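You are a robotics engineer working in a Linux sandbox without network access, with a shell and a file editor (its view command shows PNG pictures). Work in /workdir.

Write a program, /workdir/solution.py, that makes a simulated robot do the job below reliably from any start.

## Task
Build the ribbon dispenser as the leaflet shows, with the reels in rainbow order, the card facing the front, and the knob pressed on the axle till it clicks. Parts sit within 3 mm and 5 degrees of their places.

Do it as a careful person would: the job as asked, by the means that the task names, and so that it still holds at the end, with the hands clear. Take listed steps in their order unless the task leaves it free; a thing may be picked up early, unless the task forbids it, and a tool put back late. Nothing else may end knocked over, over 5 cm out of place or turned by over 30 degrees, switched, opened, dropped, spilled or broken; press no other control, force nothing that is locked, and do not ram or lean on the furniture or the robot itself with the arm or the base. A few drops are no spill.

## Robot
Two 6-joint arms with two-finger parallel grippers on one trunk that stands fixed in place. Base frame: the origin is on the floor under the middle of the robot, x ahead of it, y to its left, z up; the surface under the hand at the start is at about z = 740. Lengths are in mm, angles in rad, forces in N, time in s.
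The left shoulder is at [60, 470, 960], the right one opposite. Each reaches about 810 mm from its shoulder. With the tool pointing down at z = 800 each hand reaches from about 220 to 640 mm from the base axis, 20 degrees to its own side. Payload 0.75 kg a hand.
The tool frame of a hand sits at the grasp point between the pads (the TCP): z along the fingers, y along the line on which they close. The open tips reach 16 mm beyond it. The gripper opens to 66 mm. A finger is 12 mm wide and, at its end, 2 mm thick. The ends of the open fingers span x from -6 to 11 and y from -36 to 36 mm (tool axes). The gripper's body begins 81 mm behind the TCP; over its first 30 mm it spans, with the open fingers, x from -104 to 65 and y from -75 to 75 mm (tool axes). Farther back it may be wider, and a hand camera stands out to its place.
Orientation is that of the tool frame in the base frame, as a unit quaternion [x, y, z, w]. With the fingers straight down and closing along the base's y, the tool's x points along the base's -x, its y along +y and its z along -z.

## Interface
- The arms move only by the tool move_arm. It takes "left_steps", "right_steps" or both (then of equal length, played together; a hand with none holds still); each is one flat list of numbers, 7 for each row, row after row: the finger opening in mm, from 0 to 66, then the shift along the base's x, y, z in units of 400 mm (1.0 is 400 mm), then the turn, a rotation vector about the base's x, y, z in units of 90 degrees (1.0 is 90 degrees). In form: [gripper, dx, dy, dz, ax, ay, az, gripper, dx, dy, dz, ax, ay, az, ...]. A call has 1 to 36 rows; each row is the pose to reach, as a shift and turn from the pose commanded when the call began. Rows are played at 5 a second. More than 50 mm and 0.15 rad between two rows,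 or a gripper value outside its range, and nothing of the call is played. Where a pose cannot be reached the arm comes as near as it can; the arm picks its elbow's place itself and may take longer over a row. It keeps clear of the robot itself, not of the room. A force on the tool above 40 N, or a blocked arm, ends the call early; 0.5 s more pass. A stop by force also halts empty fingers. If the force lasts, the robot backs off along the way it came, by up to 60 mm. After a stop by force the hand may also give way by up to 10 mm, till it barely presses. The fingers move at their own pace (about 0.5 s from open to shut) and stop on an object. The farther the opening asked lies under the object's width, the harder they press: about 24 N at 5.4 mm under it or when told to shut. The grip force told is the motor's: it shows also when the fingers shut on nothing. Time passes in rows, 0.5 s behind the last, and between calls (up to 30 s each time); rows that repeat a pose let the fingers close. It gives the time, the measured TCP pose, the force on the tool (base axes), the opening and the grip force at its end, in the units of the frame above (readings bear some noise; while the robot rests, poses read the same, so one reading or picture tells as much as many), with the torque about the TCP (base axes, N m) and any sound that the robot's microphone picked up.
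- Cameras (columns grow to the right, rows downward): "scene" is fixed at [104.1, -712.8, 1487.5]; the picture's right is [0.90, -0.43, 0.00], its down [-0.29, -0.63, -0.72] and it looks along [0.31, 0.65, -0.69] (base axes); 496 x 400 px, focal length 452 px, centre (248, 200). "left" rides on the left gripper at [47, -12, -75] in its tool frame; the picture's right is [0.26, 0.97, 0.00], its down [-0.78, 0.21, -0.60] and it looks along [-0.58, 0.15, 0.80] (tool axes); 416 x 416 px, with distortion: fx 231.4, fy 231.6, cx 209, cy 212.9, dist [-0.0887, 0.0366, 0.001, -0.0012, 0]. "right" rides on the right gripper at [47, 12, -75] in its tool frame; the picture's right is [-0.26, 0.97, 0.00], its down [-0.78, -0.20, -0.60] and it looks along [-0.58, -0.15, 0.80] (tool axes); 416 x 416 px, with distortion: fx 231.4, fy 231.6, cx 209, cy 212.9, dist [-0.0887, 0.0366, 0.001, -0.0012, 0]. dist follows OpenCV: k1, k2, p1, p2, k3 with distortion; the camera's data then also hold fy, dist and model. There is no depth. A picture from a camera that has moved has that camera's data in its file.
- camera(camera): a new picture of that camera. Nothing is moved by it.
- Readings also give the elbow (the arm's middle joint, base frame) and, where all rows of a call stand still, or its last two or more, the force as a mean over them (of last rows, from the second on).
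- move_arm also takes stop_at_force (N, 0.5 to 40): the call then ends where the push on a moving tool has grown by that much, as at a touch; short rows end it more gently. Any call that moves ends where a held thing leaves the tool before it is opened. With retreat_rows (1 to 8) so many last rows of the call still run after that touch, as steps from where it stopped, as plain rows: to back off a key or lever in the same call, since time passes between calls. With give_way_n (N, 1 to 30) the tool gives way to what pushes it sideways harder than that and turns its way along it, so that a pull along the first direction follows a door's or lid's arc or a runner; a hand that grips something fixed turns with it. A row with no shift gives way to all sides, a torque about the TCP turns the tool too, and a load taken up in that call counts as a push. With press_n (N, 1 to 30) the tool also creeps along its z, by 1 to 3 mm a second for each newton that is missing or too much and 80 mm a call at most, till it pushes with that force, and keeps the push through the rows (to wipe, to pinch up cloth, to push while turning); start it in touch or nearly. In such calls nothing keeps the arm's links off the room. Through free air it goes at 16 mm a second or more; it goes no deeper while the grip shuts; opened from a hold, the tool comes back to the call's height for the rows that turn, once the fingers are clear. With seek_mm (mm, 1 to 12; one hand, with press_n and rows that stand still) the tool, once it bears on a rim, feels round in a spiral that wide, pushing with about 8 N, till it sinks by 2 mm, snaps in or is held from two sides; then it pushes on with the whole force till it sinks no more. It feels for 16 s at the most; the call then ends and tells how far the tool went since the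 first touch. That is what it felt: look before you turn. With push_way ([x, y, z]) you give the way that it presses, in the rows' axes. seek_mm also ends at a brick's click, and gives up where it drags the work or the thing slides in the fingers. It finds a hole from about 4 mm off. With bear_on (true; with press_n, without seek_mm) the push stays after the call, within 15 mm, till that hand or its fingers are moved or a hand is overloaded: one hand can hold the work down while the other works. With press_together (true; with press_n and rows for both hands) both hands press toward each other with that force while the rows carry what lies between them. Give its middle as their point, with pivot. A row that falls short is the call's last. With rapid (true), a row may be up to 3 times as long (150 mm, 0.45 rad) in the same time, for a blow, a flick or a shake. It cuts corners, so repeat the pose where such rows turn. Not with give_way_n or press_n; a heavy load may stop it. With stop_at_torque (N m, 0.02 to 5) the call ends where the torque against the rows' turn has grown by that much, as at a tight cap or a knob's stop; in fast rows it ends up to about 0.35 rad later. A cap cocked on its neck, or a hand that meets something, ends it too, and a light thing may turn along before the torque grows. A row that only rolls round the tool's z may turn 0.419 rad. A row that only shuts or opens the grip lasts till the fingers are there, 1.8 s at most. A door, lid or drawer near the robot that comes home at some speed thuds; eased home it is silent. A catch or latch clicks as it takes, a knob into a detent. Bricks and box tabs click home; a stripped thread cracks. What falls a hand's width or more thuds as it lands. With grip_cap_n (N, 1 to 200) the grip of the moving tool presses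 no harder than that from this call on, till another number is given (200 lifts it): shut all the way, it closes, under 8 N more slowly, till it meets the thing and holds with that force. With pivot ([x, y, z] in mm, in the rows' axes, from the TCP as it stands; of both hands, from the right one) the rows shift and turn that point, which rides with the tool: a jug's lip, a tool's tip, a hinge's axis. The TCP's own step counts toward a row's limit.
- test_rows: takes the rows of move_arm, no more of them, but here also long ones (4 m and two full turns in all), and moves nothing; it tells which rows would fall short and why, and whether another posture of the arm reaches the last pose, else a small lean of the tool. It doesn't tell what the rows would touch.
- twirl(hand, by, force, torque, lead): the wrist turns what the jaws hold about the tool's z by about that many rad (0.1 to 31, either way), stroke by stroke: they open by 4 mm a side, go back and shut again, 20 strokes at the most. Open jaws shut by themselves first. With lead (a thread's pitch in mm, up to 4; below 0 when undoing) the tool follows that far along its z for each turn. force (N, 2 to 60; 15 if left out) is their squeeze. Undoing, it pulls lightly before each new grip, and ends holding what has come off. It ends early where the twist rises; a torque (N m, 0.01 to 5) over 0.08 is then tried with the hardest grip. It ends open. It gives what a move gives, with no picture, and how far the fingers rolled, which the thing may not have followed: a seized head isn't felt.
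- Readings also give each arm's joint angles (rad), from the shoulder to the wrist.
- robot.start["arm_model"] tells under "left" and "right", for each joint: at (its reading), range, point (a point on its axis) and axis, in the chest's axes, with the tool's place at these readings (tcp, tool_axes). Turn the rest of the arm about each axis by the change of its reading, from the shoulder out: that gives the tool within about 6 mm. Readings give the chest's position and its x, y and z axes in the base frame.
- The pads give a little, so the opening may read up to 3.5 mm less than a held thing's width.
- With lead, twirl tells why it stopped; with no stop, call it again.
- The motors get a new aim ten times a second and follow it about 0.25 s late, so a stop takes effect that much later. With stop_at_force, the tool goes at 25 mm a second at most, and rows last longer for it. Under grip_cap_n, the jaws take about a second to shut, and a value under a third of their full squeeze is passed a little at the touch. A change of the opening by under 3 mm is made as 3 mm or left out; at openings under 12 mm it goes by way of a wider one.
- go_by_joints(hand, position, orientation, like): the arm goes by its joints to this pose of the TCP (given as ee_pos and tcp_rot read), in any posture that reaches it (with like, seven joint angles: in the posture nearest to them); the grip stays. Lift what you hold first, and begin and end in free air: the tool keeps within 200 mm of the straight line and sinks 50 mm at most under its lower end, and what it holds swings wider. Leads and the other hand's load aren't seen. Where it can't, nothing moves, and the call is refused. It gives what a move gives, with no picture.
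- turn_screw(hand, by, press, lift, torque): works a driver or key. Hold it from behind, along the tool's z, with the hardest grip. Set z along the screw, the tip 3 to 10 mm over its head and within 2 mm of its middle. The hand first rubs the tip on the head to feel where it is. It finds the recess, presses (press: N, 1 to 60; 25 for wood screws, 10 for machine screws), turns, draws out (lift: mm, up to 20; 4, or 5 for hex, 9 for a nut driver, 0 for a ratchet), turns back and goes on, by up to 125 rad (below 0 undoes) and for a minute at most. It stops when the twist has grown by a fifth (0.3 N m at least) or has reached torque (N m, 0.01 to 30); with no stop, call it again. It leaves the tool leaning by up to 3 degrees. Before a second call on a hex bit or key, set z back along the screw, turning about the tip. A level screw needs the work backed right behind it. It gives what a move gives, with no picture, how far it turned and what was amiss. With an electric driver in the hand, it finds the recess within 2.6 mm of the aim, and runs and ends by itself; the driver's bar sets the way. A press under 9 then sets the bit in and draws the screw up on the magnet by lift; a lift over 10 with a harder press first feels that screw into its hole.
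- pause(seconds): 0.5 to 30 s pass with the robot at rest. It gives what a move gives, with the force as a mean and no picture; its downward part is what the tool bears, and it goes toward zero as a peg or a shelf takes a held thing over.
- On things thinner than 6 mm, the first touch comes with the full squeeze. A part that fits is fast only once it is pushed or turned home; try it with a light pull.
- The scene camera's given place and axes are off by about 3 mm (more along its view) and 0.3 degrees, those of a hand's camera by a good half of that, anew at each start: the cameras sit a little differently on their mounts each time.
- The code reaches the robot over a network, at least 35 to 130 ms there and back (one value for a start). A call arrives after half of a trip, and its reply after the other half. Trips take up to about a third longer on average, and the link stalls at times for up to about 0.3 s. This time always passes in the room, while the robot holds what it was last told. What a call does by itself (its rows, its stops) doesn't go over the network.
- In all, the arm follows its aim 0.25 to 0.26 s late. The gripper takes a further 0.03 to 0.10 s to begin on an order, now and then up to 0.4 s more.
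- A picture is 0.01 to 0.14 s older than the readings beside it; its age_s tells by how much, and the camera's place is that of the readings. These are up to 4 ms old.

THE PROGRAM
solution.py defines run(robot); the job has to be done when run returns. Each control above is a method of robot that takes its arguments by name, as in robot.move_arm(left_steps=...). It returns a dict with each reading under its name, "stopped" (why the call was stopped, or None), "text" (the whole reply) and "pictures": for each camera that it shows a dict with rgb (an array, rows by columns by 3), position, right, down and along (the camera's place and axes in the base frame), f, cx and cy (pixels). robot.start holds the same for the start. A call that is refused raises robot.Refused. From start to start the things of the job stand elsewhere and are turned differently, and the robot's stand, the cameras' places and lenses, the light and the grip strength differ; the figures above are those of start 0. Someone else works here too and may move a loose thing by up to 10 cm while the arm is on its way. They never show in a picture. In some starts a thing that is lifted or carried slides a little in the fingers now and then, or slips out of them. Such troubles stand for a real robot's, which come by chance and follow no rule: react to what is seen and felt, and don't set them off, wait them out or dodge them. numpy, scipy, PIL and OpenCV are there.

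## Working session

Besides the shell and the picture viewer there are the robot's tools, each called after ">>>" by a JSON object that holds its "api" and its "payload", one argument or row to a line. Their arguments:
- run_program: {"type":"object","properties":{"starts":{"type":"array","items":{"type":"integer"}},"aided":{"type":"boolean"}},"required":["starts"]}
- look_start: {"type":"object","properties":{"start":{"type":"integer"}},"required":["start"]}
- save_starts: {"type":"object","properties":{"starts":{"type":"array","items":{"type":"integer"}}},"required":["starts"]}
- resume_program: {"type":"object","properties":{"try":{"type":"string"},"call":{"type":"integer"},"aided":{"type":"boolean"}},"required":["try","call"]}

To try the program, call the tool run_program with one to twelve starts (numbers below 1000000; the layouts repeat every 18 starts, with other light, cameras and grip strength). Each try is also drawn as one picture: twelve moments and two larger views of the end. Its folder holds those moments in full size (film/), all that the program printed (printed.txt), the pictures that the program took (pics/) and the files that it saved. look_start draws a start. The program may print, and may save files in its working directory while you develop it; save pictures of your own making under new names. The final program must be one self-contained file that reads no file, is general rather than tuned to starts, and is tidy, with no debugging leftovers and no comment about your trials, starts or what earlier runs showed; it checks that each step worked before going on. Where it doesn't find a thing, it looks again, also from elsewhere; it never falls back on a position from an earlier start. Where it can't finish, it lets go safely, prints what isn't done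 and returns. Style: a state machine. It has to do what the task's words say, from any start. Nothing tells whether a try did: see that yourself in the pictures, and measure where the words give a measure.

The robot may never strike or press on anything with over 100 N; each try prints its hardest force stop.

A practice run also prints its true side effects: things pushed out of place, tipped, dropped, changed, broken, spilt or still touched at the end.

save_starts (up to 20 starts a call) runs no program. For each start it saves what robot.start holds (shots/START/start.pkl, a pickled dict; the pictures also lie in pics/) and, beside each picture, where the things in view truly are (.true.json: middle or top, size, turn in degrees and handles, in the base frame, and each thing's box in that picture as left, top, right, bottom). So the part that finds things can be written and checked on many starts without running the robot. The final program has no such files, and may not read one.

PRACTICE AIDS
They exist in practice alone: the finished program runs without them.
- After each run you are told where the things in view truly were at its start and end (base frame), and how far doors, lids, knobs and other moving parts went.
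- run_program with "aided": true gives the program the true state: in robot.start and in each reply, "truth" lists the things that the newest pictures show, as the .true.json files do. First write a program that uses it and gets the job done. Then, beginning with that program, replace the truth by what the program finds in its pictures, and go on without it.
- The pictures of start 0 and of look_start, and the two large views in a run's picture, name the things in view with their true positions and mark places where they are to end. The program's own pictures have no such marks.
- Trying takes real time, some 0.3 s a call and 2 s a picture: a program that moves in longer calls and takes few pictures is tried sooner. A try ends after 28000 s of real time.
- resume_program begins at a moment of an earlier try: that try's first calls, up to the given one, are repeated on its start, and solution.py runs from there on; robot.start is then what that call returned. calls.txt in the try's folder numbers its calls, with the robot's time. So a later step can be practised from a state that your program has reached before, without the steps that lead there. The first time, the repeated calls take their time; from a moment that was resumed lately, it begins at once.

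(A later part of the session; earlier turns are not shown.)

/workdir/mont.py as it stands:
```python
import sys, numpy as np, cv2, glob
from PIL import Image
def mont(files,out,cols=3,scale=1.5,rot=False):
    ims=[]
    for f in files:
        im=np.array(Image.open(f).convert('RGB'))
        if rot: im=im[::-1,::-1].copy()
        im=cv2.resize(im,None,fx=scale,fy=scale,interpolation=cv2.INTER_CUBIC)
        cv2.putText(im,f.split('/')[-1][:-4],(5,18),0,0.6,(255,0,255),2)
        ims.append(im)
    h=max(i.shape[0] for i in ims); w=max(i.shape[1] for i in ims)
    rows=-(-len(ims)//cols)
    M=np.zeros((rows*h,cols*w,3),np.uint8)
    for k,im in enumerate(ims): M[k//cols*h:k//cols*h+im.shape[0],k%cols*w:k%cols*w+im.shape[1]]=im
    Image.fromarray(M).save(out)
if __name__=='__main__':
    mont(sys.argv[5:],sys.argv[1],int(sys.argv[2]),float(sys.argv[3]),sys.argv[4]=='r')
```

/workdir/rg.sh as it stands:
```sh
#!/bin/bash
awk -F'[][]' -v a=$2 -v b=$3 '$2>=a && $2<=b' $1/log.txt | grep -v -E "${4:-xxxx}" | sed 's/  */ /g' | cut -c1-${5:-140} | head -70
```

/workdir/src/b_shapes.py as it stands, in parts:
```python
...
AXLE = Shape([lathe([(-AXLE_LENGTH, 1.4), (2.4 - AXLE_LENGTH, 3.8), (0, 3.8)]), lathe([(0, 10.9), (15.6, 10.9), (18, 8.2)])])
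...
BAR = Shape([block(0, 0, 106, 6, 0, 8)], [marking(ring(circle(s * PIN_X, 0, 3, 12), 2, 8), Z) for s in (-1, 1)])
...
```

View /workdir/tmp/m.png

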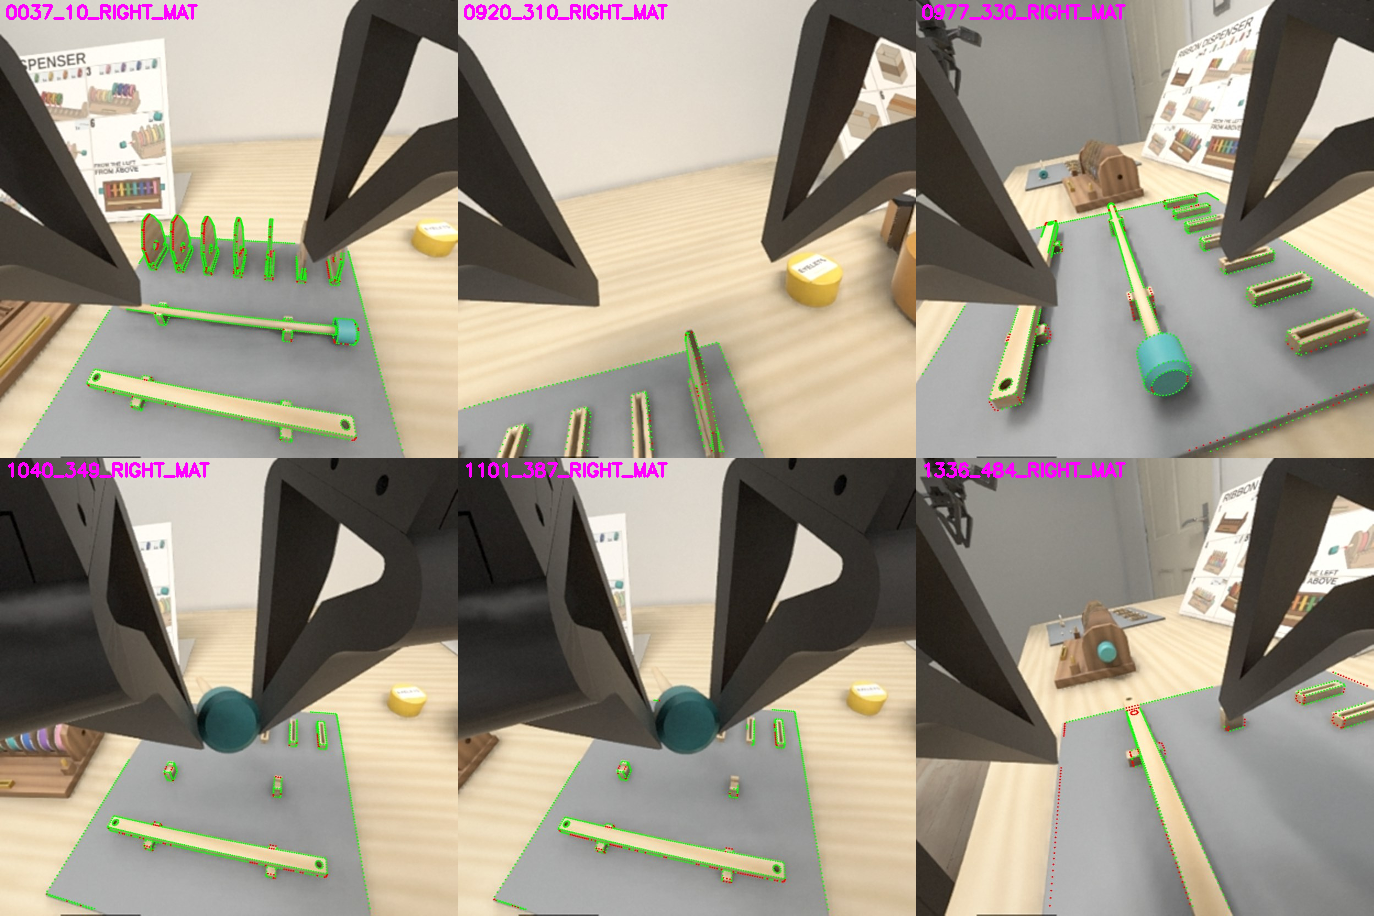

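```bash
cd /workdir && ./rg.sh runs/044_start51 976 1012 "STAND|MAT|glide|DOCK" 130; echo; ./rg.sh runs/044_start51 1132 1180 "STAND|fit|DOCK" 130 | head -48; python3 - <<'E'
import glob,sys
sys.path.insert(0,'/workdir')
from mont import mont
P='runs/044_start51/ov/'
f=sorted(glob.glob(P+'0997*AXLE*')+glob.glob(P+'1000*AXLE*')+glob.glob(P+'1011*AXLE*')+glob.glob(P+'1056*AXLE*'))
print(f)
mont(f[:6],'tmp/m.png',3,0.55)
E
```

```text
[977] fit AXLE score 0.96 n 198 moved [0.5 0. 0.6] r[ 0. -0.1 0. ] sd [0.5 0.1 0.7] r[1.5 0.2 0.1] 0.02s
[980] fit AXLE score 0.97 n 183 moved [0.3 0. 0.2] r[-0. -0.1 0. ] sd [0.5 0.1 0.6] r[1.5 0.2 0.1] 0.02s
[988] grip right 0 -> 20.7 32.7 hand moved [-0.1 0.1 -0.9] r[0. 0.2 0. ]
[993] fit AXLE score 0.92 n 116 moved [-0.1 -0.1 -0.3] r[ 0. 0.3 -0.1] sd [0.6 0.1 0.3] r[0.4 0.2 0.1] 0.03s
[993] ===== choose axle t=1192 real 807
[993] ===== thread axle t=1192 real 807
[994] travel right [ 585.4 -382.9 834.2] margin 54 err [-4.6 -1.2 -6.9] r[ 0.1 1. -0.2]
[995] travel left [428.8 -3. 918.6] margin 18 err [ 0.3 5.8 -9.5] r[1.1 0.9 0.6]
[997] fit AXLE score 0.50 n 27 moved [-1.4 0. 1. ] r[-0. -0.8 -0.1] sd [2.1 0.6 4.5] r[0.7 1.2 0.6] 0.26s
[998] travel left [433.1 -49.9 945.9] margin 29 err [ 0.6 3.5 -10.8] r[1. 0.6 0.3]
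[1000] fit AXLE score 0.81 n 60 moved [15.2 -0.2 4.5] r[ 0. -1.3 0.6] sd [1.8 0.6 0.9] r[0.7 0.5 0.6] 0.27s
[1002] fit AXLE score 0.60 n 126 moved [-0.2 -0.4 0.1] r[0.1 0.5 0.1] sd [0.5 0.2 0.3] r[0.3 0.2 0.1] 0.13s
[1002] fit AXLE score 0.98 n 51 moved [-0.2 -0.5 -0.9] r[ 0.1 0.3 -0.3] sd [0.7 0.6 0.6] r[0.7 0.3 0.4] 0.01s
[1011] fit AXLE score 0.63 n 128 moved [-0.3 -0.1 0.3] r[ 0. 0. -0.1] sd [0.5 0.2 0.4] r[0.3 0.2 0.1] 0.14s
[1011] fit AXLE score 0.65 n 193 moved [-0. -0.6 -0.7] r[ 0.1 -0.1 0.1] sd [0.6 0.5 0.5] r[0.7 0.4 0.5] 0.29s

[1132] ===== choose axle t=1370 real 1004
[1132] ===== thread axle t=1370 real 1004
[1133] travel left [260. 400. 990.] margin 86 err [-0.2 -0.6 -4.1] r[ 0.3 0.9 -0.2]
[1135] travel right [ 446. -293.7 836.3] margin 128 err [-6.5 -1.7 -5.8] r[-0.3 1.2 0.1]
[1136] travel left [397.7 59.9 968.9] margin 118 err [-1.6 4.7 -9.1] r[1. 1.1 0.4]
[1139] travel left [319.3 24.5 918.6] margin 48 err [ 0.9 0.6 -2.4] r[0. 0.3 0.4]
[1144] glide right by [ 2.8 -8.9 -10.2] err [ 0.2 1.6 -0.4] r[-0.2 -0.2 0.1] lead [ 6.2 -0.3 5.9] F [-8.7 0.8 2.1] w 20.7
[1145] glide right by [-0.2 -1.6 -9.8] err [-0.2 1.3 1.5] r[ 0.1 -0.1 0.3] lead [ 6.6 -1.1 4.2] F [-6.9 0.3 3.6] w 20.7
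[1146] glide right by [ 0.2 -1.3 -11.6] err [1.8 0.5 1.8] r[ 0. -0.2 -0.3] lead [ 5. -1. 2.9] F [-3.9 0.4 3.3] w 20.7
[1147] glide right by [ -1.8 -0.5 -12. ] err [ 0.6 -0.7 0.8] r[ 0. -0.1 -0. ] lead [ 5.1 -0.1 2.7] F [-3.6 0. 4.2] w 20.7
[1148] glide right by [ -0.6 0.7 -10.9] err [ 0.4 -1.1 0.2] r[-0.1 -0.1 -0.2] lead [5.1 0.6 2.7] F [-4.7 -0.7 3.7] w 20.7
[1149] glide right by [ -0.4 1.1 -10.4] err [ 1.5 -0.4 0.9] r[ 0.1 -0.1 -0.3] lead [3.8 0.7 1.8] F [-9.1 -0.3 8.5] w 20.7
[1150] glide right by [-0.2 11.3 -0.9] err [ 2.2 -3. 1.1] r[ 0.2 -0.3 -0.2] lead [2.2 3.7 1.1] F [-7.5 -3.5 8.4] w 20.7
[1154] glide right by [-1.3 0.5 -0.7] err [1.6 0. 0.5] r[ 0.1 -0. -0.1] lead [1.4 2.6 1. ] F [-5.9 -1.6 7.3] w 20.7
[1155] glide right by [-0.5 1.8 -0.4] err [ 0.6 -1.4 0.3] r[ 0.1 -0.1 -0.3] lead [1.8 4. 1. ] F [-7.2 -2.8 8.3] w 20.7
[1156] glide right by [-0.5 2.9 -0.2] err [ 0.8 -0.2 0.2] r[-0.1 0. -0. ] lead [1.3 3.3 1. ] F [-6.8 -3.1 7.5] w 20.7
[1157] glide right by [-0.2 1.1 0.1] err [-0.1 -0.1 -0.1] r[-0.1 -0. -0.1] lead [1.9 3.3 1.2] F [-6.1 -2.4 6.9] w 20.7
[1158] glide right by [0.1 1.1 0.1] err [ 0.2 0.8 -0.1] r[-0. -0. 0.] lead [1.6 2.5 1.2] F [-7.4 -3.4 7.3] w 20.7
[1159] glide right by [0.5 4.2 0.1] err [-0. -0.4 -0.3] r[-0.1 -0.1 0.1] lead [1.7 3.4 1.4] F [-6.7 -3.8 9.5] w 20.7
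[1160] glide right by [0.6 3.8 0.3] err [ 1.3 -0.7 -0.2] r[0.2 0. 0.2] lead [0.3 4. 1.5] F [-8. -3.2 10.7] w 20.7
[1161] glide right by [-3.5 4.9 4. ] err [ 1.5 1.1 -0.6] r[ 0.3 -0.1 0.2] lead [ 4.8 3.2 15.7] F [ 7. 0. -7.6] w 20.7
[1164] TIP 9 [-10.5 0.8 0.3] stand [465.2 47.3 741.6] r[ -0. -0. -96.9]
[1165] glide right by [-1.1 6.1 0.8] err [0.7 0.7 1.1] r[ 0.1 -0.1 0.1] lead [ 4.8 3.1 14.4] F [ 8.4 -0.7 -7.2] w 20.7
[1166] glide right by [ 0.1 5.2 -1.1] err [-0.4 -0.4 1.2] r[ 0. -0. -0.2] lead [ 5.6 3.9 13.8] F [ 6.6 -0.8 -5.2] w 20.7
[1167] glide right by [ 1.2 6.4 -1.2] err [-1.7 -0. 1.1] r[-0.1 0.3 -0.5] lead [3. 3.1 2.9] F [-6.1 -3.5 4.4] w 20.7
[1170] TIP 28.465182641268797 [-29. -0.5 -0.1] stand [465.8 47.6 741.6] r[ -0. -0. -96.8]
[1171] glide right by [ 3.7 5.6 -0.7] err [-1.8 0.8 -0.3] r[-0.2 0. -0.1] lead [3.9 2.3 3.8] F [-7.1 -2.1 4.8] w 20.7
[1172] glide right by [2.5 5.1 0.3] err [-0.9 0.2 -0.4] r[0.1 0. 0.1] lead [3.9 2.7 4. ] F [-6.8 -2.7 3.6] w 20.7
[1173] glide right by [1.6 5.8 0.4] err [-0.1 0.3 -0.3] r[ 0.1 -0.1 0.4] lead [3.4 2.5 4.3] F [-6.6 -3. 3.8] w 20.7
[1176] TIP 47.04441263163031 [-48.2 -0.1 0.3] stand [465.3 47.2 741.6] r[ -0. -0. -97.]
[1177] glide right by [-1. 6.1 0.2] err [ 0.6 0.1 -0.8] r[-0.1 0. 0. ] lead [2.7 2.6 4.9] F [-6.3 -2.5 3.8] w 20.7
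[1178] glide right by [0.1 5.9 0.8] err [-0. -1. -1.1] r[-0.2 0. 0.2] lead [3. 3.6 5.6] F [-6.2 -3.1 4. ] w 20.7
[1179] glide right by [0.8 6.9 1.1] err [ 0.5 0.9 -0.7] r[ 0. -0.1 0.1] lead [2.4 2.4 5.9] F [-4.6 -2.1 4.2] w 20.7
['runs/044_start51/ov/0997_336_AXLE.jpg', 'runs/044_start51/ov/1000_338_AXLE.jpg', 'runs/044_start51/ov/1011_345_AXLE.jpg', 'runs/044_start51/ov/1011_346_AXLE.jpg', 'runs/044_start51/ov/1056_359_AXLE.jpg', 'runs/044_start51/ov/1056_360_AXLE.jpg', 'runs/044_start51/ov/1056_361_AXLE.jpg']
```

View /workdir/tmp/m.png

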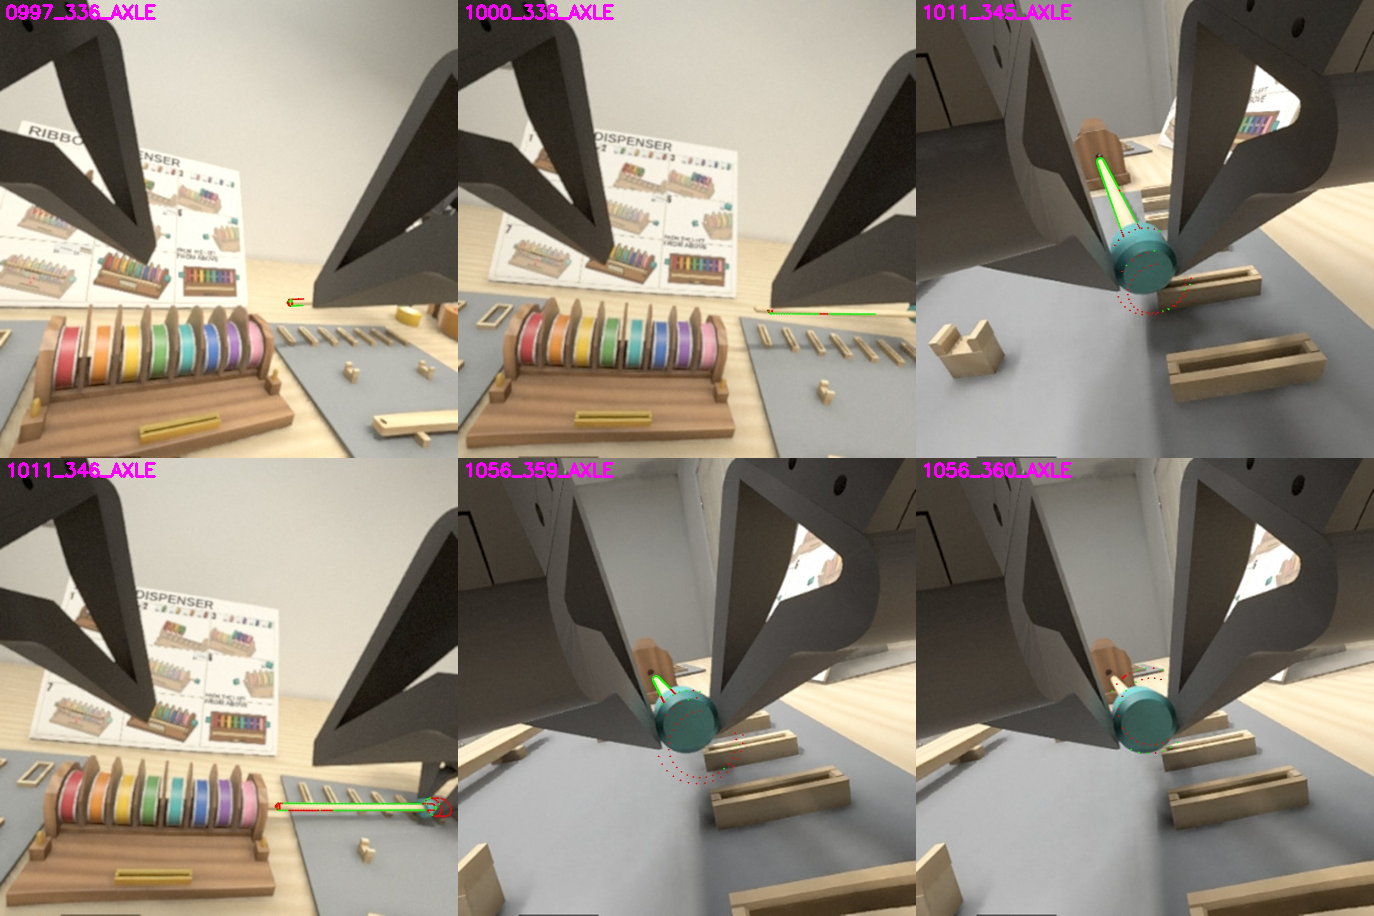

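```bash
cd /workdir && ./rg.sh runs/044_start54 468 560 "glide|fit (LEFT|RIGHT)" 150 | head -64
```

```text
[472] grip left 0 -> 13.3 32.8 hand moved [-0.2 -0.2 -0.3] r[0. 0.1 0. ]
[477] fit REEL score 0.86 n 70 moved [ 0.1 -0.5 0.2] r[-0.2 -0.3 0. ] sd [0.1 0.2 0.6] r[1.4 0.2 0.3] 0.02s
[477] ===== choose pink reel t=624 real 364
[477] ===== put pink reel t=624 real 364
[478] REPLY move_arm stopped in row 16 (left hand): the held thing left the tool; the commanded pose is now the measured | heard: thud
[478] TROUBLE the left arm was stopped on its way
[478] ===== recover pink reel t=628 real 367
[479] travel left [260. 400. 990.] margin 86 err [ 4.2 -0.5 8.8] r[ 0.8 -0.3 -0.5]
[481] travel right [ 260. -400. 990.] margin 86 err [-0.6 -1.2 -4.9] r[-0.6 1. -0.1]
[483] travel left [340.5 113. 977.6] margin 122 err [-3.2 6.3 -6.2] r[0.9 0.9 0.2]
[485] fit STAND score 0.86 n 656 moved [-0.3 0.3 0. ] r[-0. 0. -0.1] sd [0.2 0.2 0.4] r[0.1 0.1 0.2] 0.10s
[486] travel left [260. 400. 990.] margin 86 err [ 1.2 -0.9 -3.6] r[ 0.4 0.8 -0.4]
[488] travel left [339.4 337. 949.6] margin 66 err [-0. 0.7 -0.1] r[-0. 0.3 0.4]
[491] travel left [260. 400. 990.] margin 86 err [-1.8 0.6 -7.3] r[ 0.5 1.3 -0.5]
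[493] travel right [ 338. -365. 952.3] margin 59 err [-0.3 -1.4 0.6] r[-0. 0.5 -0.5]
[496] travel right [ 260. -400. 990.] margin 86 err [-3.1 -0.9 -8.6] r[-0.5 1.5 0.3]
[497] ===== choose pink reel t=656 real 382
[497] ===== seek pink reel t=656 real 382
[498] travel left [316.7 104.4 910.7] margin 70 err [-3.3 6.4 -7. ] r[0.9 0.7 0.4]
[500] fit STAND score 0.90 n 825 moved [ 0.4 -0.4 -0.1] r[-0. -0. 0.] sd [0.2 0.2 0.4] r[0.1 0.1 0.1] 0.09s
[501] travel left [347.6 44.5 924.7] margin 43 err [-0.2 2.8 -6.8] r[0.6 0.6 0.1]
[503] fit STAND score 0.87 n 505 moved [-0.1 0.3 0.2] r[0. 0. 0.] sd [0.2 0.2 0.3] r[0.1 0.1 0.1] 0.08s
[504] travel left [363.3 61.7 924.7] margin 47 err [ -2.3 1.1 -17.7] r[1.7 1.1 0.2]
[506] fit STAND score 0.89 n 836 moved [ 0.1 -0.2 -0.1] r[-0. -0. 0.] sd [0.2 0.1 0.3] r[0.1 0.1 0.1] 0.08s
[506] hunt True [357.7 51. 760. ] 11.8s
[506] FOUND [410.7 84.8 760.6] r[ 5.9 16.1 86. ]
[506] ===== pick_up pink reel t=673 real 403
[506] PICK 20 -139.3264864684049 left 14.1 0 20 [414.7 86.5 776. ] r[ -4.9 -165.5 9.4]
[507] travel left [425.4 91. 851. ] margin 27 err [-2.2 1.5 -4.8] r[ 0.5 0.6 -0.4]
[509] fit REEL score 0.55 n 45 moved [ 1.7 -1.9 -0.2] r[-0. -1.2 0.2] sd [0.3 0.6 2.1] r[1.5 0.9 0.6] 0.34s
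[509] TROUBLE the pink reel is not where it was
[509] ===== recover pink reel t=691 real 409
[510] grip left 66.0 -> 65.9 0.2 hand moved [ 0.2 0.1 -0.3] r[ 0. -0. -0.]
[514] travel left [260. 400. 990.] margin 86 err [-0.1 -1.7 -2.4] r[ 0.3 1.4 -0.2]
[516] travel right [ 260. -400. 990.] margin 86 err [-1.3 -0.6 -3.6] r[-0.3 0.8 0.2]
[518] travel left [340.5 112.6 977.6] margin 122 err [-2. 4.9 -7.2] r[0.7 0.8 0.3]
[520] fit STAND score 0.86 n 653 moved [-0.2 -0.2 -0. ] r[-0. -0. -0.] sd [0.2 0.2 0.4] r[0.1 0.1 0.2] 0.10s
[521] travel left [260. 400. 990.] margin 86 err [ 2.2 -0.2 -3.9] r[ 0.2 0.6 -0.4]
[523] travel left [340.4 336.7 949.6] margin 67 err [-1.4 1. 0.8] r[-0.1 0.3 0.4]
[526] travel left [260. 400. 990.] margin 86 err [-0.5 -0. -7.6] r[ 0.6 1.4 -0.4]
[528] travel right [ 337.7 -364.7 952.3] margin 59 err [-0.2 0.2 0.6] r[ 0. 0.4 -0.4]
[531] travel right [ 260. -400. 990.] margin 86 err [-1.7 -0.3 -7.7] r[-0.5 1.4 0.5]
[532] ===== choose pink reel t=724 real 425
[532] ===== seek pink reel t=724 real 425
[533] travel left [363.5 132.9 910.7] margin 100 err [-2.5 6.3 -5.5] r[1. 0.9 0.2]
[535] fit STAND score 0.89 n 915 moved [0.2 0.1 0.1] r[ 0. -0. -0.] sd [0.2 0.2 0.3] r[0.1 0.1 0.1] 0.08s
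[536] travel left [470.6 182.8 878.6] margin 66 err [-3. 1.7 -6.6] r[ 0.8 0.5 -0.1]
[538] fit STAND score 0.83 n 700 moved [-0.2 0.2 0.3] r[ 0.1 -0. 0. ] sd [0.2 0.3 0.3] r[0.1 0.1 0.1] 0.09s
[539] travel left [309.9 29.8 878.6] margin 28 err [ 0.3 1.2 -3.1] r[0.4 0.5 0.3]
[541] fit STAND score 0.75 n 488 moved [-0.2 -0.3 0.1] r[-0. 0. 0.] sd [0.2 0.2 0.3] r[0.1 0.1 0.1] 0.22s
[541] hunt True [410.7 84.8 760. ] 7.6s
[541] FOUND [381.3 66.8 780.8] r[ 21.3 19.3 -162.5]
[541] ===== pick_up pink reel t=742 real 442
[541] PICK 14 -131.87905684233903 left 14.1 0 20 [375.9 70.7 795.3] r[ 99.1 120. 1.9]
[542] travel left [360.6 82. 870.3] margin 76 err [ -3.5 3.9 -19.5] r[2. 1.5 0.2]
[544] fit REEL score 0.95 n 33 moved [-0.6 -0.5 -0.2] r[ 0. -0.1 0.2] sd [0.3 0.8 0.9] r[1.5 0.7 0.7] 0.02s
[547] fit REEL score 0.97 n 33 moved [ 0. -0.4 0.2] r[-0. -0.1 -0.1] sd [0.3 0.8 0.8] r[1.5 0.6 0.6] 0.02s
[554] grip left 0 -> 13.3 33.3 hand moved [ 1.6 -0.8 1. ] r[-0. -0.1 0.3]
[559] fit REEL score 0.83 n 73 moved [0.2 0.6 0.3] r[ 0.3 -0.3 -0.1] sd [0.1 0.4 0.4] r[1.4 0.3 0.3] 0.02s
[559] ===== choose pink reel t=771 real 457
[559] ===== put pink reel t=771 real 457
[560] travel left [325.7 21.4 870.8] margin 49 err [ 0.3 3.5 -7.2] r[0.6 0.1 0.3]
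```

```bash
cd /workdir && grep -n "put guide bar" runs/044_start54/log.txt | cut -c1-60; ./rg.sh runs/044_start54 1280 1345 "fit STAND" 130 | grep -A9 -B3 "GATE" | head -60
```

```text
1486:[1268] ===== put guide bar t=1601 real 1117
1670:[1425] ===== put guide bar t=1781 real 1271
[1288] glide right by [ 0. 0.3 -2.7] err [-2.1 1.1 0.2] r[0. 0.3 0.3] lead [1.9 2.1 5.9] F [0.5 1.4 3.4] w 10.8
[1289] glide right by [ 2.1 -1.1 -2.9] err [-1.2 1.3 0.9] r[0.1 0.2 0.2] lead [2. 1.6 5.1] F [2.3 1.6 3.2] w 10.8
[1290] glide right by [ 1.2 -1.3 -3.6] err [-1.3 0.6 -0.7] r[-0. 0.3 0.1] lead [2.5 1.6 6.3] F [-0.3 0.1 3.5] w 10.8
[1290] GATE guide bar [-0.2 -1.4 14.3]
[1291] glide right by [ 1.3 -0.6 -0.1] err [ 0. -0.5 -0.8] r[-0.3 -0.1 0.3] lead [1.8 2.4 6.7] F [1.6 2.5 3. ] w 10.8
[1291] GATE guide bar [ 0.5 0.2 13.5]
[1292] glide right by [-0. 0.5 -3. ] err [0.2 0.4 1.2] r[-0. -0.1 -0.1] lead [1.8 1.6 5. ] F [1.3 2.2 3.4] w 10.8
[1293] glide right by [-0.2 -0.4 -4.2] err [-0.2 -0.1 -0.6] r[-0.1 0. -0.2] lead [2.1 2. 6.3] F [-0.2 0.6 3. ] w 10.8
[1294] glide right by [ 0.2 0.1 -2.4] err [0.1 0.3 0.9] r[ 0. -0.1 -0.2] lead [2. 1.6 5.1] F [0.8 1.3 4.8] w 10.8
[1295] glide right by [-0.1 -0.3 -3.9] err [0.1 0.4 3.6] r[ 0. -0.1 -0.2] lead [2. 1.4 2. ] F [-3.7 -4.3 8.8] w 10.8
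[1295] SWEEP 5 [-0.4 -0. 5.1]
[1296] SWEPT [-0.6 -0.3 4.7]
[1297] glide right by [ 0.1 -0.7 -3.1] err [-0.1 0.7 3.2] r[ 0.1 -0.3 0.1] lead [2.2 1.2 2.4] F [-10.1 -9.5 7. ] w 10.8
[1298] glide right by [ 0.1 -0.7 -6.3] err [0.1 0.8 6.1] r[ 0.2 -0.3 0.2] lead [ 2.2 0.9 -1.9] F [-10.1 -10.4 10.8] w 10.8
[1298] SWEEP 9 [-0.7 -0.2 4.6]
--
[1323] glide right by [-1.2 -2.4 -5.3] err [0.7 2. 2.3] r[ 0.7 -0.2 0. ] lead [1.8 0.6 5.3] F [3. 3.5 3.9] w 10.8
[1324] glide right by [-0.7 -2. -5.2] err [ 0.9 -0. 1.9] r[ 0. -0.4 0.2] lead [1.3 1.5 4.6] F [2.3 2.3 2. ] w 10.8
[1325] glide right by [-0.9 0. -4.8] err [ 0.1 -0.4 -0.6] r[-0.1 0. 0.1] lead [1.7 1.9 6.1] F [1.5 2.3 3. ] w 10.8
[1325] GATE guide bar [ 0.4 0.2 14.4]
[1326] glide right by [-0.1 0.4 -3.2] err [-0.3 -0.6 -0.6] r[-0.1 0.2 -0. ] lead [2. 2.3 6.4] F [-0.3 -0.6 2.6] w 10.8
[1327] glide right by [ 0.3 0.6 -2.6] err [-0.1 -0.4 -1. ] r[ 0.1 0.2 -0.1] lead [1.9 2.4 7.1] F [-0.9 -0.5 2.3] w 10.8
[1328] glide right by [ 0.1 0.4 -2.2] err [-0.7 0.1 0.8] r[ 0. 0.2 -0.1] lead [2.5 2.1 5.7] F [-6.4 -7.9 5.7] w 10.8
[1329] glide right by [ 0.7 -0.1 -4. ] err [-0.1 0.5 3.6] r[-0. -0.2 -0. ] lead [2.4 1.6 2.6] F [-6.4 -8.1 7.7] w 10.8
[1329] SWEEP 5 [-0.4 -0.2 5.3]
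[1330] SWEPT [-1.5 0. 4.3]
[1331] glide right by [-0.5 -1.4 -2.9] err [0.5 1.4 2.8] r[ 0. -0.9 0. ] lead [2.1 0.7 3.3] F [3.9 5.6 5.2] w 10.8
[1332] glide right by [-0.5 -1.4 -5.7] err [0.4 1.3 5.8] r[ 0.3 -0.6 -0. ] lead [ 2. 0.3 -0.9] F [-7.9 -8.5 7.5] w 10.8
[1332] SWEEP 9 [-1.4 -0. 4.3]
```

```bash
cd /workdir && ./rg.sh runs/044_start54 1250 1460 "glide|STAND|MAT|travel|SWEPT|GATE" 130 | head -60; python3 - <<'E'
import glob,sys
sys.path.insert(0,'/workdir')
from mont import mont
P='runs/044_start54/ov/'
g=sorted(glob.glob(P+'*BAR*')); 
f=[x for x in g if x.split('/')[-1][:4] in ('1286','1321','1320','1319')][:4]+g[-2:]
print(f)
mont(f[:6],'tmp/m.png',3,0.55)
E
```

```text
[1252] fit BAR score 1.00 n 134 moved [0.1 0. 0.5] r[ 0.5 -0. -0.1] sd [1.4 0.2 1. ] r[1.4 0.7 0.1] 0.02s
[1255] fit BAR score 0.98 n 142 moved [0.1 0. 0.2] r[ 0.1 -0.1 -0. ] sd [1.4 0.2 0.7] r[1.5 0.6 0.1] 0.02s
[1263] grip right 0 -> 10.8 33.3 hand moved [-0.5 -0.4 -0.3] r[-0.2 0.2 0.1]
[1268] fit BAR score 0.84 n 103 moved [ 0.1 0. -0.7] r[-0. 0.2 -0.1] sd [1.1 0.1 0.3] r[0.3 0.2 0.1] 0.02s
[1268] ===== choose guide bar t=1601 real 1117
[1268] ===== put guide bar t=1601 real 1117
[1272] fit BAR score 0.86 n 237 moved [ 0.2 -0. 0. ] r[0.2 0.1 0.1] sd [0.6 0.6 0.4] r[0.6 0.3 0.6] 0.03s
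[1274] fit BAR score 0.91 n 100 moved [0. 0. 0.] r[ 0. -0.2 -0. ] sd [0.7 0.1 0.2] r[0.3 0.2 0.1] 0.02s
[1274] fit BAR score 0.83 n 237 moved [0.1 0.1 0.3] r[0.1 0.1 0. ] sd [0.5 0.5 0.3] r[0.6 0.3 0.5] 0.03s
[1280] fit BAR score 0.92 n 100 moved [ 0. 0. -0.3] r[ 0.1 -0.1 0. ] sd [0.7 0.1 0.2] r[0.3 0.2 0.1] 0.02s
[1280] fit BAR score 0.86 n 246 moved [0.2 0.1 0.4] r[0.1 0.1 0.1] sd [0.5 0.5 0.3] r[0.6 0.3 0.5] 0.03s
[1287] fit BAR score 0.98 n 101 moved [ 0. -0. -0.3] r[ 0. -0.1 -0. ] sd [0.7 0.1 0.2] r[0.3 0.2 0.1] 0.02s
[1287] fit BAR score 0.88 n 246 moved [-0.4 -0. -0.1] r[ 0.1 -0.1 0. ] sd [0.5 0.5 0.4] r[0.6 0.3 0.4] 0.03s
[1295] SWEEP 5 [-0.4 -0. 5.1]
[1298] SWEEP 9 [-0.7 -0.2 4.6]
[1306] fit BAR score 0.88 n 237 moved [-0.1 -0.1 -0.5] r[ 0.1 -0.6 0. ] sd [0.6 0.7 0.4] r[0.6 0.3 0.6] 0.03s
[1308] fit BAR score 0.91 n 97 moved [-0. 0. 0.3] r[ 0. -0.2 -0.1] sd [0.7 0.1 0.2] r[0.3 0.2 0.1] 0.05s
[1308] fit BAR score 0.88 n 237 moved [0.1 0.1 0.3] r[ 0.1 0.1 -0. ] sd [0.5 0.5 0.3] r[0.6 0.3 0.5] 0.06s
[1314] fit BAR score 0.92 n 97 moved [ 0. -0. -0.2] r[ 0. -0.2 0. ] sd [0.7 0.1 0.2] r[0.3 0.2 0.1] 0.05s
[1314] fit BAR score 0.83 n 243 moved [ 0.3 -0.1 0.1] r[0.1 0.2 0.1] sd [0.5 0.5 0.3] r[0.6 0.3 0.5] 0.03s
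[1321] fit BAR score 0.96 n 98 moved [ 0. -0. -0.] r[ 0. -0.2 0. ] sd [0.7 0.1 0.2] r[0.3 0.2 0.1] 0.03s
[1321] fit BAR score 0.89 n 244 moved [-0.2 0. 0. ] r[ 0.1 -0.1 0.1] sd [0.5 0.5 0.4] r[0.6 0.3 0.5] 0.03s
[1329] SWEEP 5 [-0.4 -0.2 5.3]
[1332] SWEEP 9 [-1.4 -0. 4.3]
[1340] fit BAR score 0.83 n 236 moved [ 0.2 -0. -0.3] r[0.1 0.3 0.1] sd [0.7 0.7 0.4] r[0.6 0.3 0.6] 0.03s
[1342] fit BAR score 0.93 n 101 moved [-0. 0. 0.2] r[ 0. -0.1 0.2] sd [0.7 0.1 0.2] r[0.3 0.2 0.1] 0.04s
[1342] fit BAR score 0.82 n 236 moved [0.1 0.1 0.3] r[ 0.1 0.2 -0. ] sd [0.5 0.5 0.3] r[0.6 0.3 0.5] 0.03s
[1348] fit BAR score 0.95 n 101 moved [ 0. -0. -0.2] r[ 0. -0.2 -0. ] sd [0.7 0.1 0.2] r[0.3 0.2 0.1] 0.02s
[1348] fit BAR score 0.83 n 241 moved [0.1 0. 0.1] r[0.1 0. 0.1] sd [0.5 0.5 0.3] r[0.6 0.3 0.5] 0.03s
[1354] fit BAR score 0.98 n 99 moved [ 0. -0. -0.1] r[-0. -0. -0.] sd [0.7 0.1 0.2] r[0.3 0.2 0.1] 0.02s
[1354] fit BAR score 0.88 n 243 moved [-0.1 0. 0.1] r[0.1 0.1 0. ] sd [0.5 0.5 0.4] r[0.6 0.3 0.5] 0.03s
[1361] SWEEP 5 [-1.4 0.4 6.4]
[1364] SWEEP 9 [-1.7 -0.1 5.1]
[1372] fit BAR score 0.81 n 236 moved [ 0.1 -0. -0.6] r[ 0.1 -0.3 0.1] sd [0.6 0.7 0.4] r[0.6 0.3 0.6] 0.03s
[1374] fit BAR score 0.89 n 100 moved [-0. 0. 0.3] r[ 0. -0.1 -0.1] sd [0.7 0.1 0.2] r[0.3 0.2 0.1] 0.02s
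[1374] fit BAR score 0.82 n 236 moved [-0. 0.1 0.2] r[0.1 0.1 0. ] sd [0.5 0.5 0.3] r[0.6 0.3 0.5] 0.03s
[1380] fit BAR score 0.94 n 98 moved [ 0. -0. -0.1] r[ 0. -0.1 -0. ] sd [0.7 0.1 0.2] r[0.3 0.2 0.1] 0.02s
[1380] fit BAR score 0.86 n 243 moved [0.2 0. 0.2] r[0.2 0. 0.1] sd [0.5 0.5 0.3] r[0.6 0.3 0.5] 0.03s
[1387] fit BAR score 0.96 n 98 moved [ 0. -0. -0.1] r[-0. -0. -0.] sd [0.7 0.1 0.2] r[0.3 0.2 0.1] 0.02s
[1387] fit BAR score 0.90 n 242 moved [-0.1 0. 0. ] r[0.1 0.1 0. ] sd [0.5 0.5 0.4] r[0.6 0.3 0.5] 0.04s
[1396] SWEEP 5 [-0.1 -0.7 5.5]
[1399] SWEEP 9 [-1.6 0.2 5.1]
[1404] TROUBLE the guide bar did not go in
[1404] ===== recover guide bar t=1747 real 1254
[1425] ===== choose guide bar t=1781 real 1271
[1425] ===== put guide bar t=1781 real 1271
[1429] fit BAR score 0.87 n 235 moved [ 0.2 -0.1 -1.9] r[ 0.1 -1. 0.1] sd [0.6 0.7 0.4] r[0.6 0.4 0.6] 0.03s
[1431] fit BAR score 0.92 n 99 moved [-0. 0. 0.4] r[-0. -0.2 0. ] sd [0.7 0.1 0.2] r[0.3 0.2 0.1] 0.02s
[1431] fit BAR score 0.86 n 237 moved [-0. 0.1 0.2] r[ 0.1 0.1 -0. ] sd [0.5 0.5 0.3] r[0.6 0.3 0.5] 0.03s
[1437] fit BAR score 0.90 n 97 moved [ 0. -0. -0.1] r[ 0. -0.1 -0. ] sd [0.7 0.1 0.2] r[0.3 0.2 0.1] 0.02s
[1437] fit BAR score 0.89 n 243 moved [ 0.1 -0.1 -0. ] r[0.1 0.2 0. ] sd [0.5 0.5 0.3] r[0.6 0.3 0.5] 0.03s
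[1444] fit BAR score 0.98 n 99 moved [ 0. -0. 0.1] r[-0. -0.2 0. ] sd [0.7 0.1 0.2] r[0.3 0.2 0.1] 0.02s
[1444] fit BAR score 0.90 n 245 moved [-0.3 0. 0. ] r[0.1 0. 0. ] sd [0.5 0.5 0.4] r[0.6 0.3 0.4] 0.03s
[1453] SWEEP 5 [-0.4 -0.3 4.4]
[1456] SWEEP 9 [-1.4 0.4 3.7]
['runs/044_start54/ov/1321_483_BAR.jpg', 'runs/044_start54/ov/1321_484_BAR.jpg', 'runs/044_start54/ov/1479_542_BAR.jpg', 'runs/044_start54/ov/1479_543_BAR.jpg']
```

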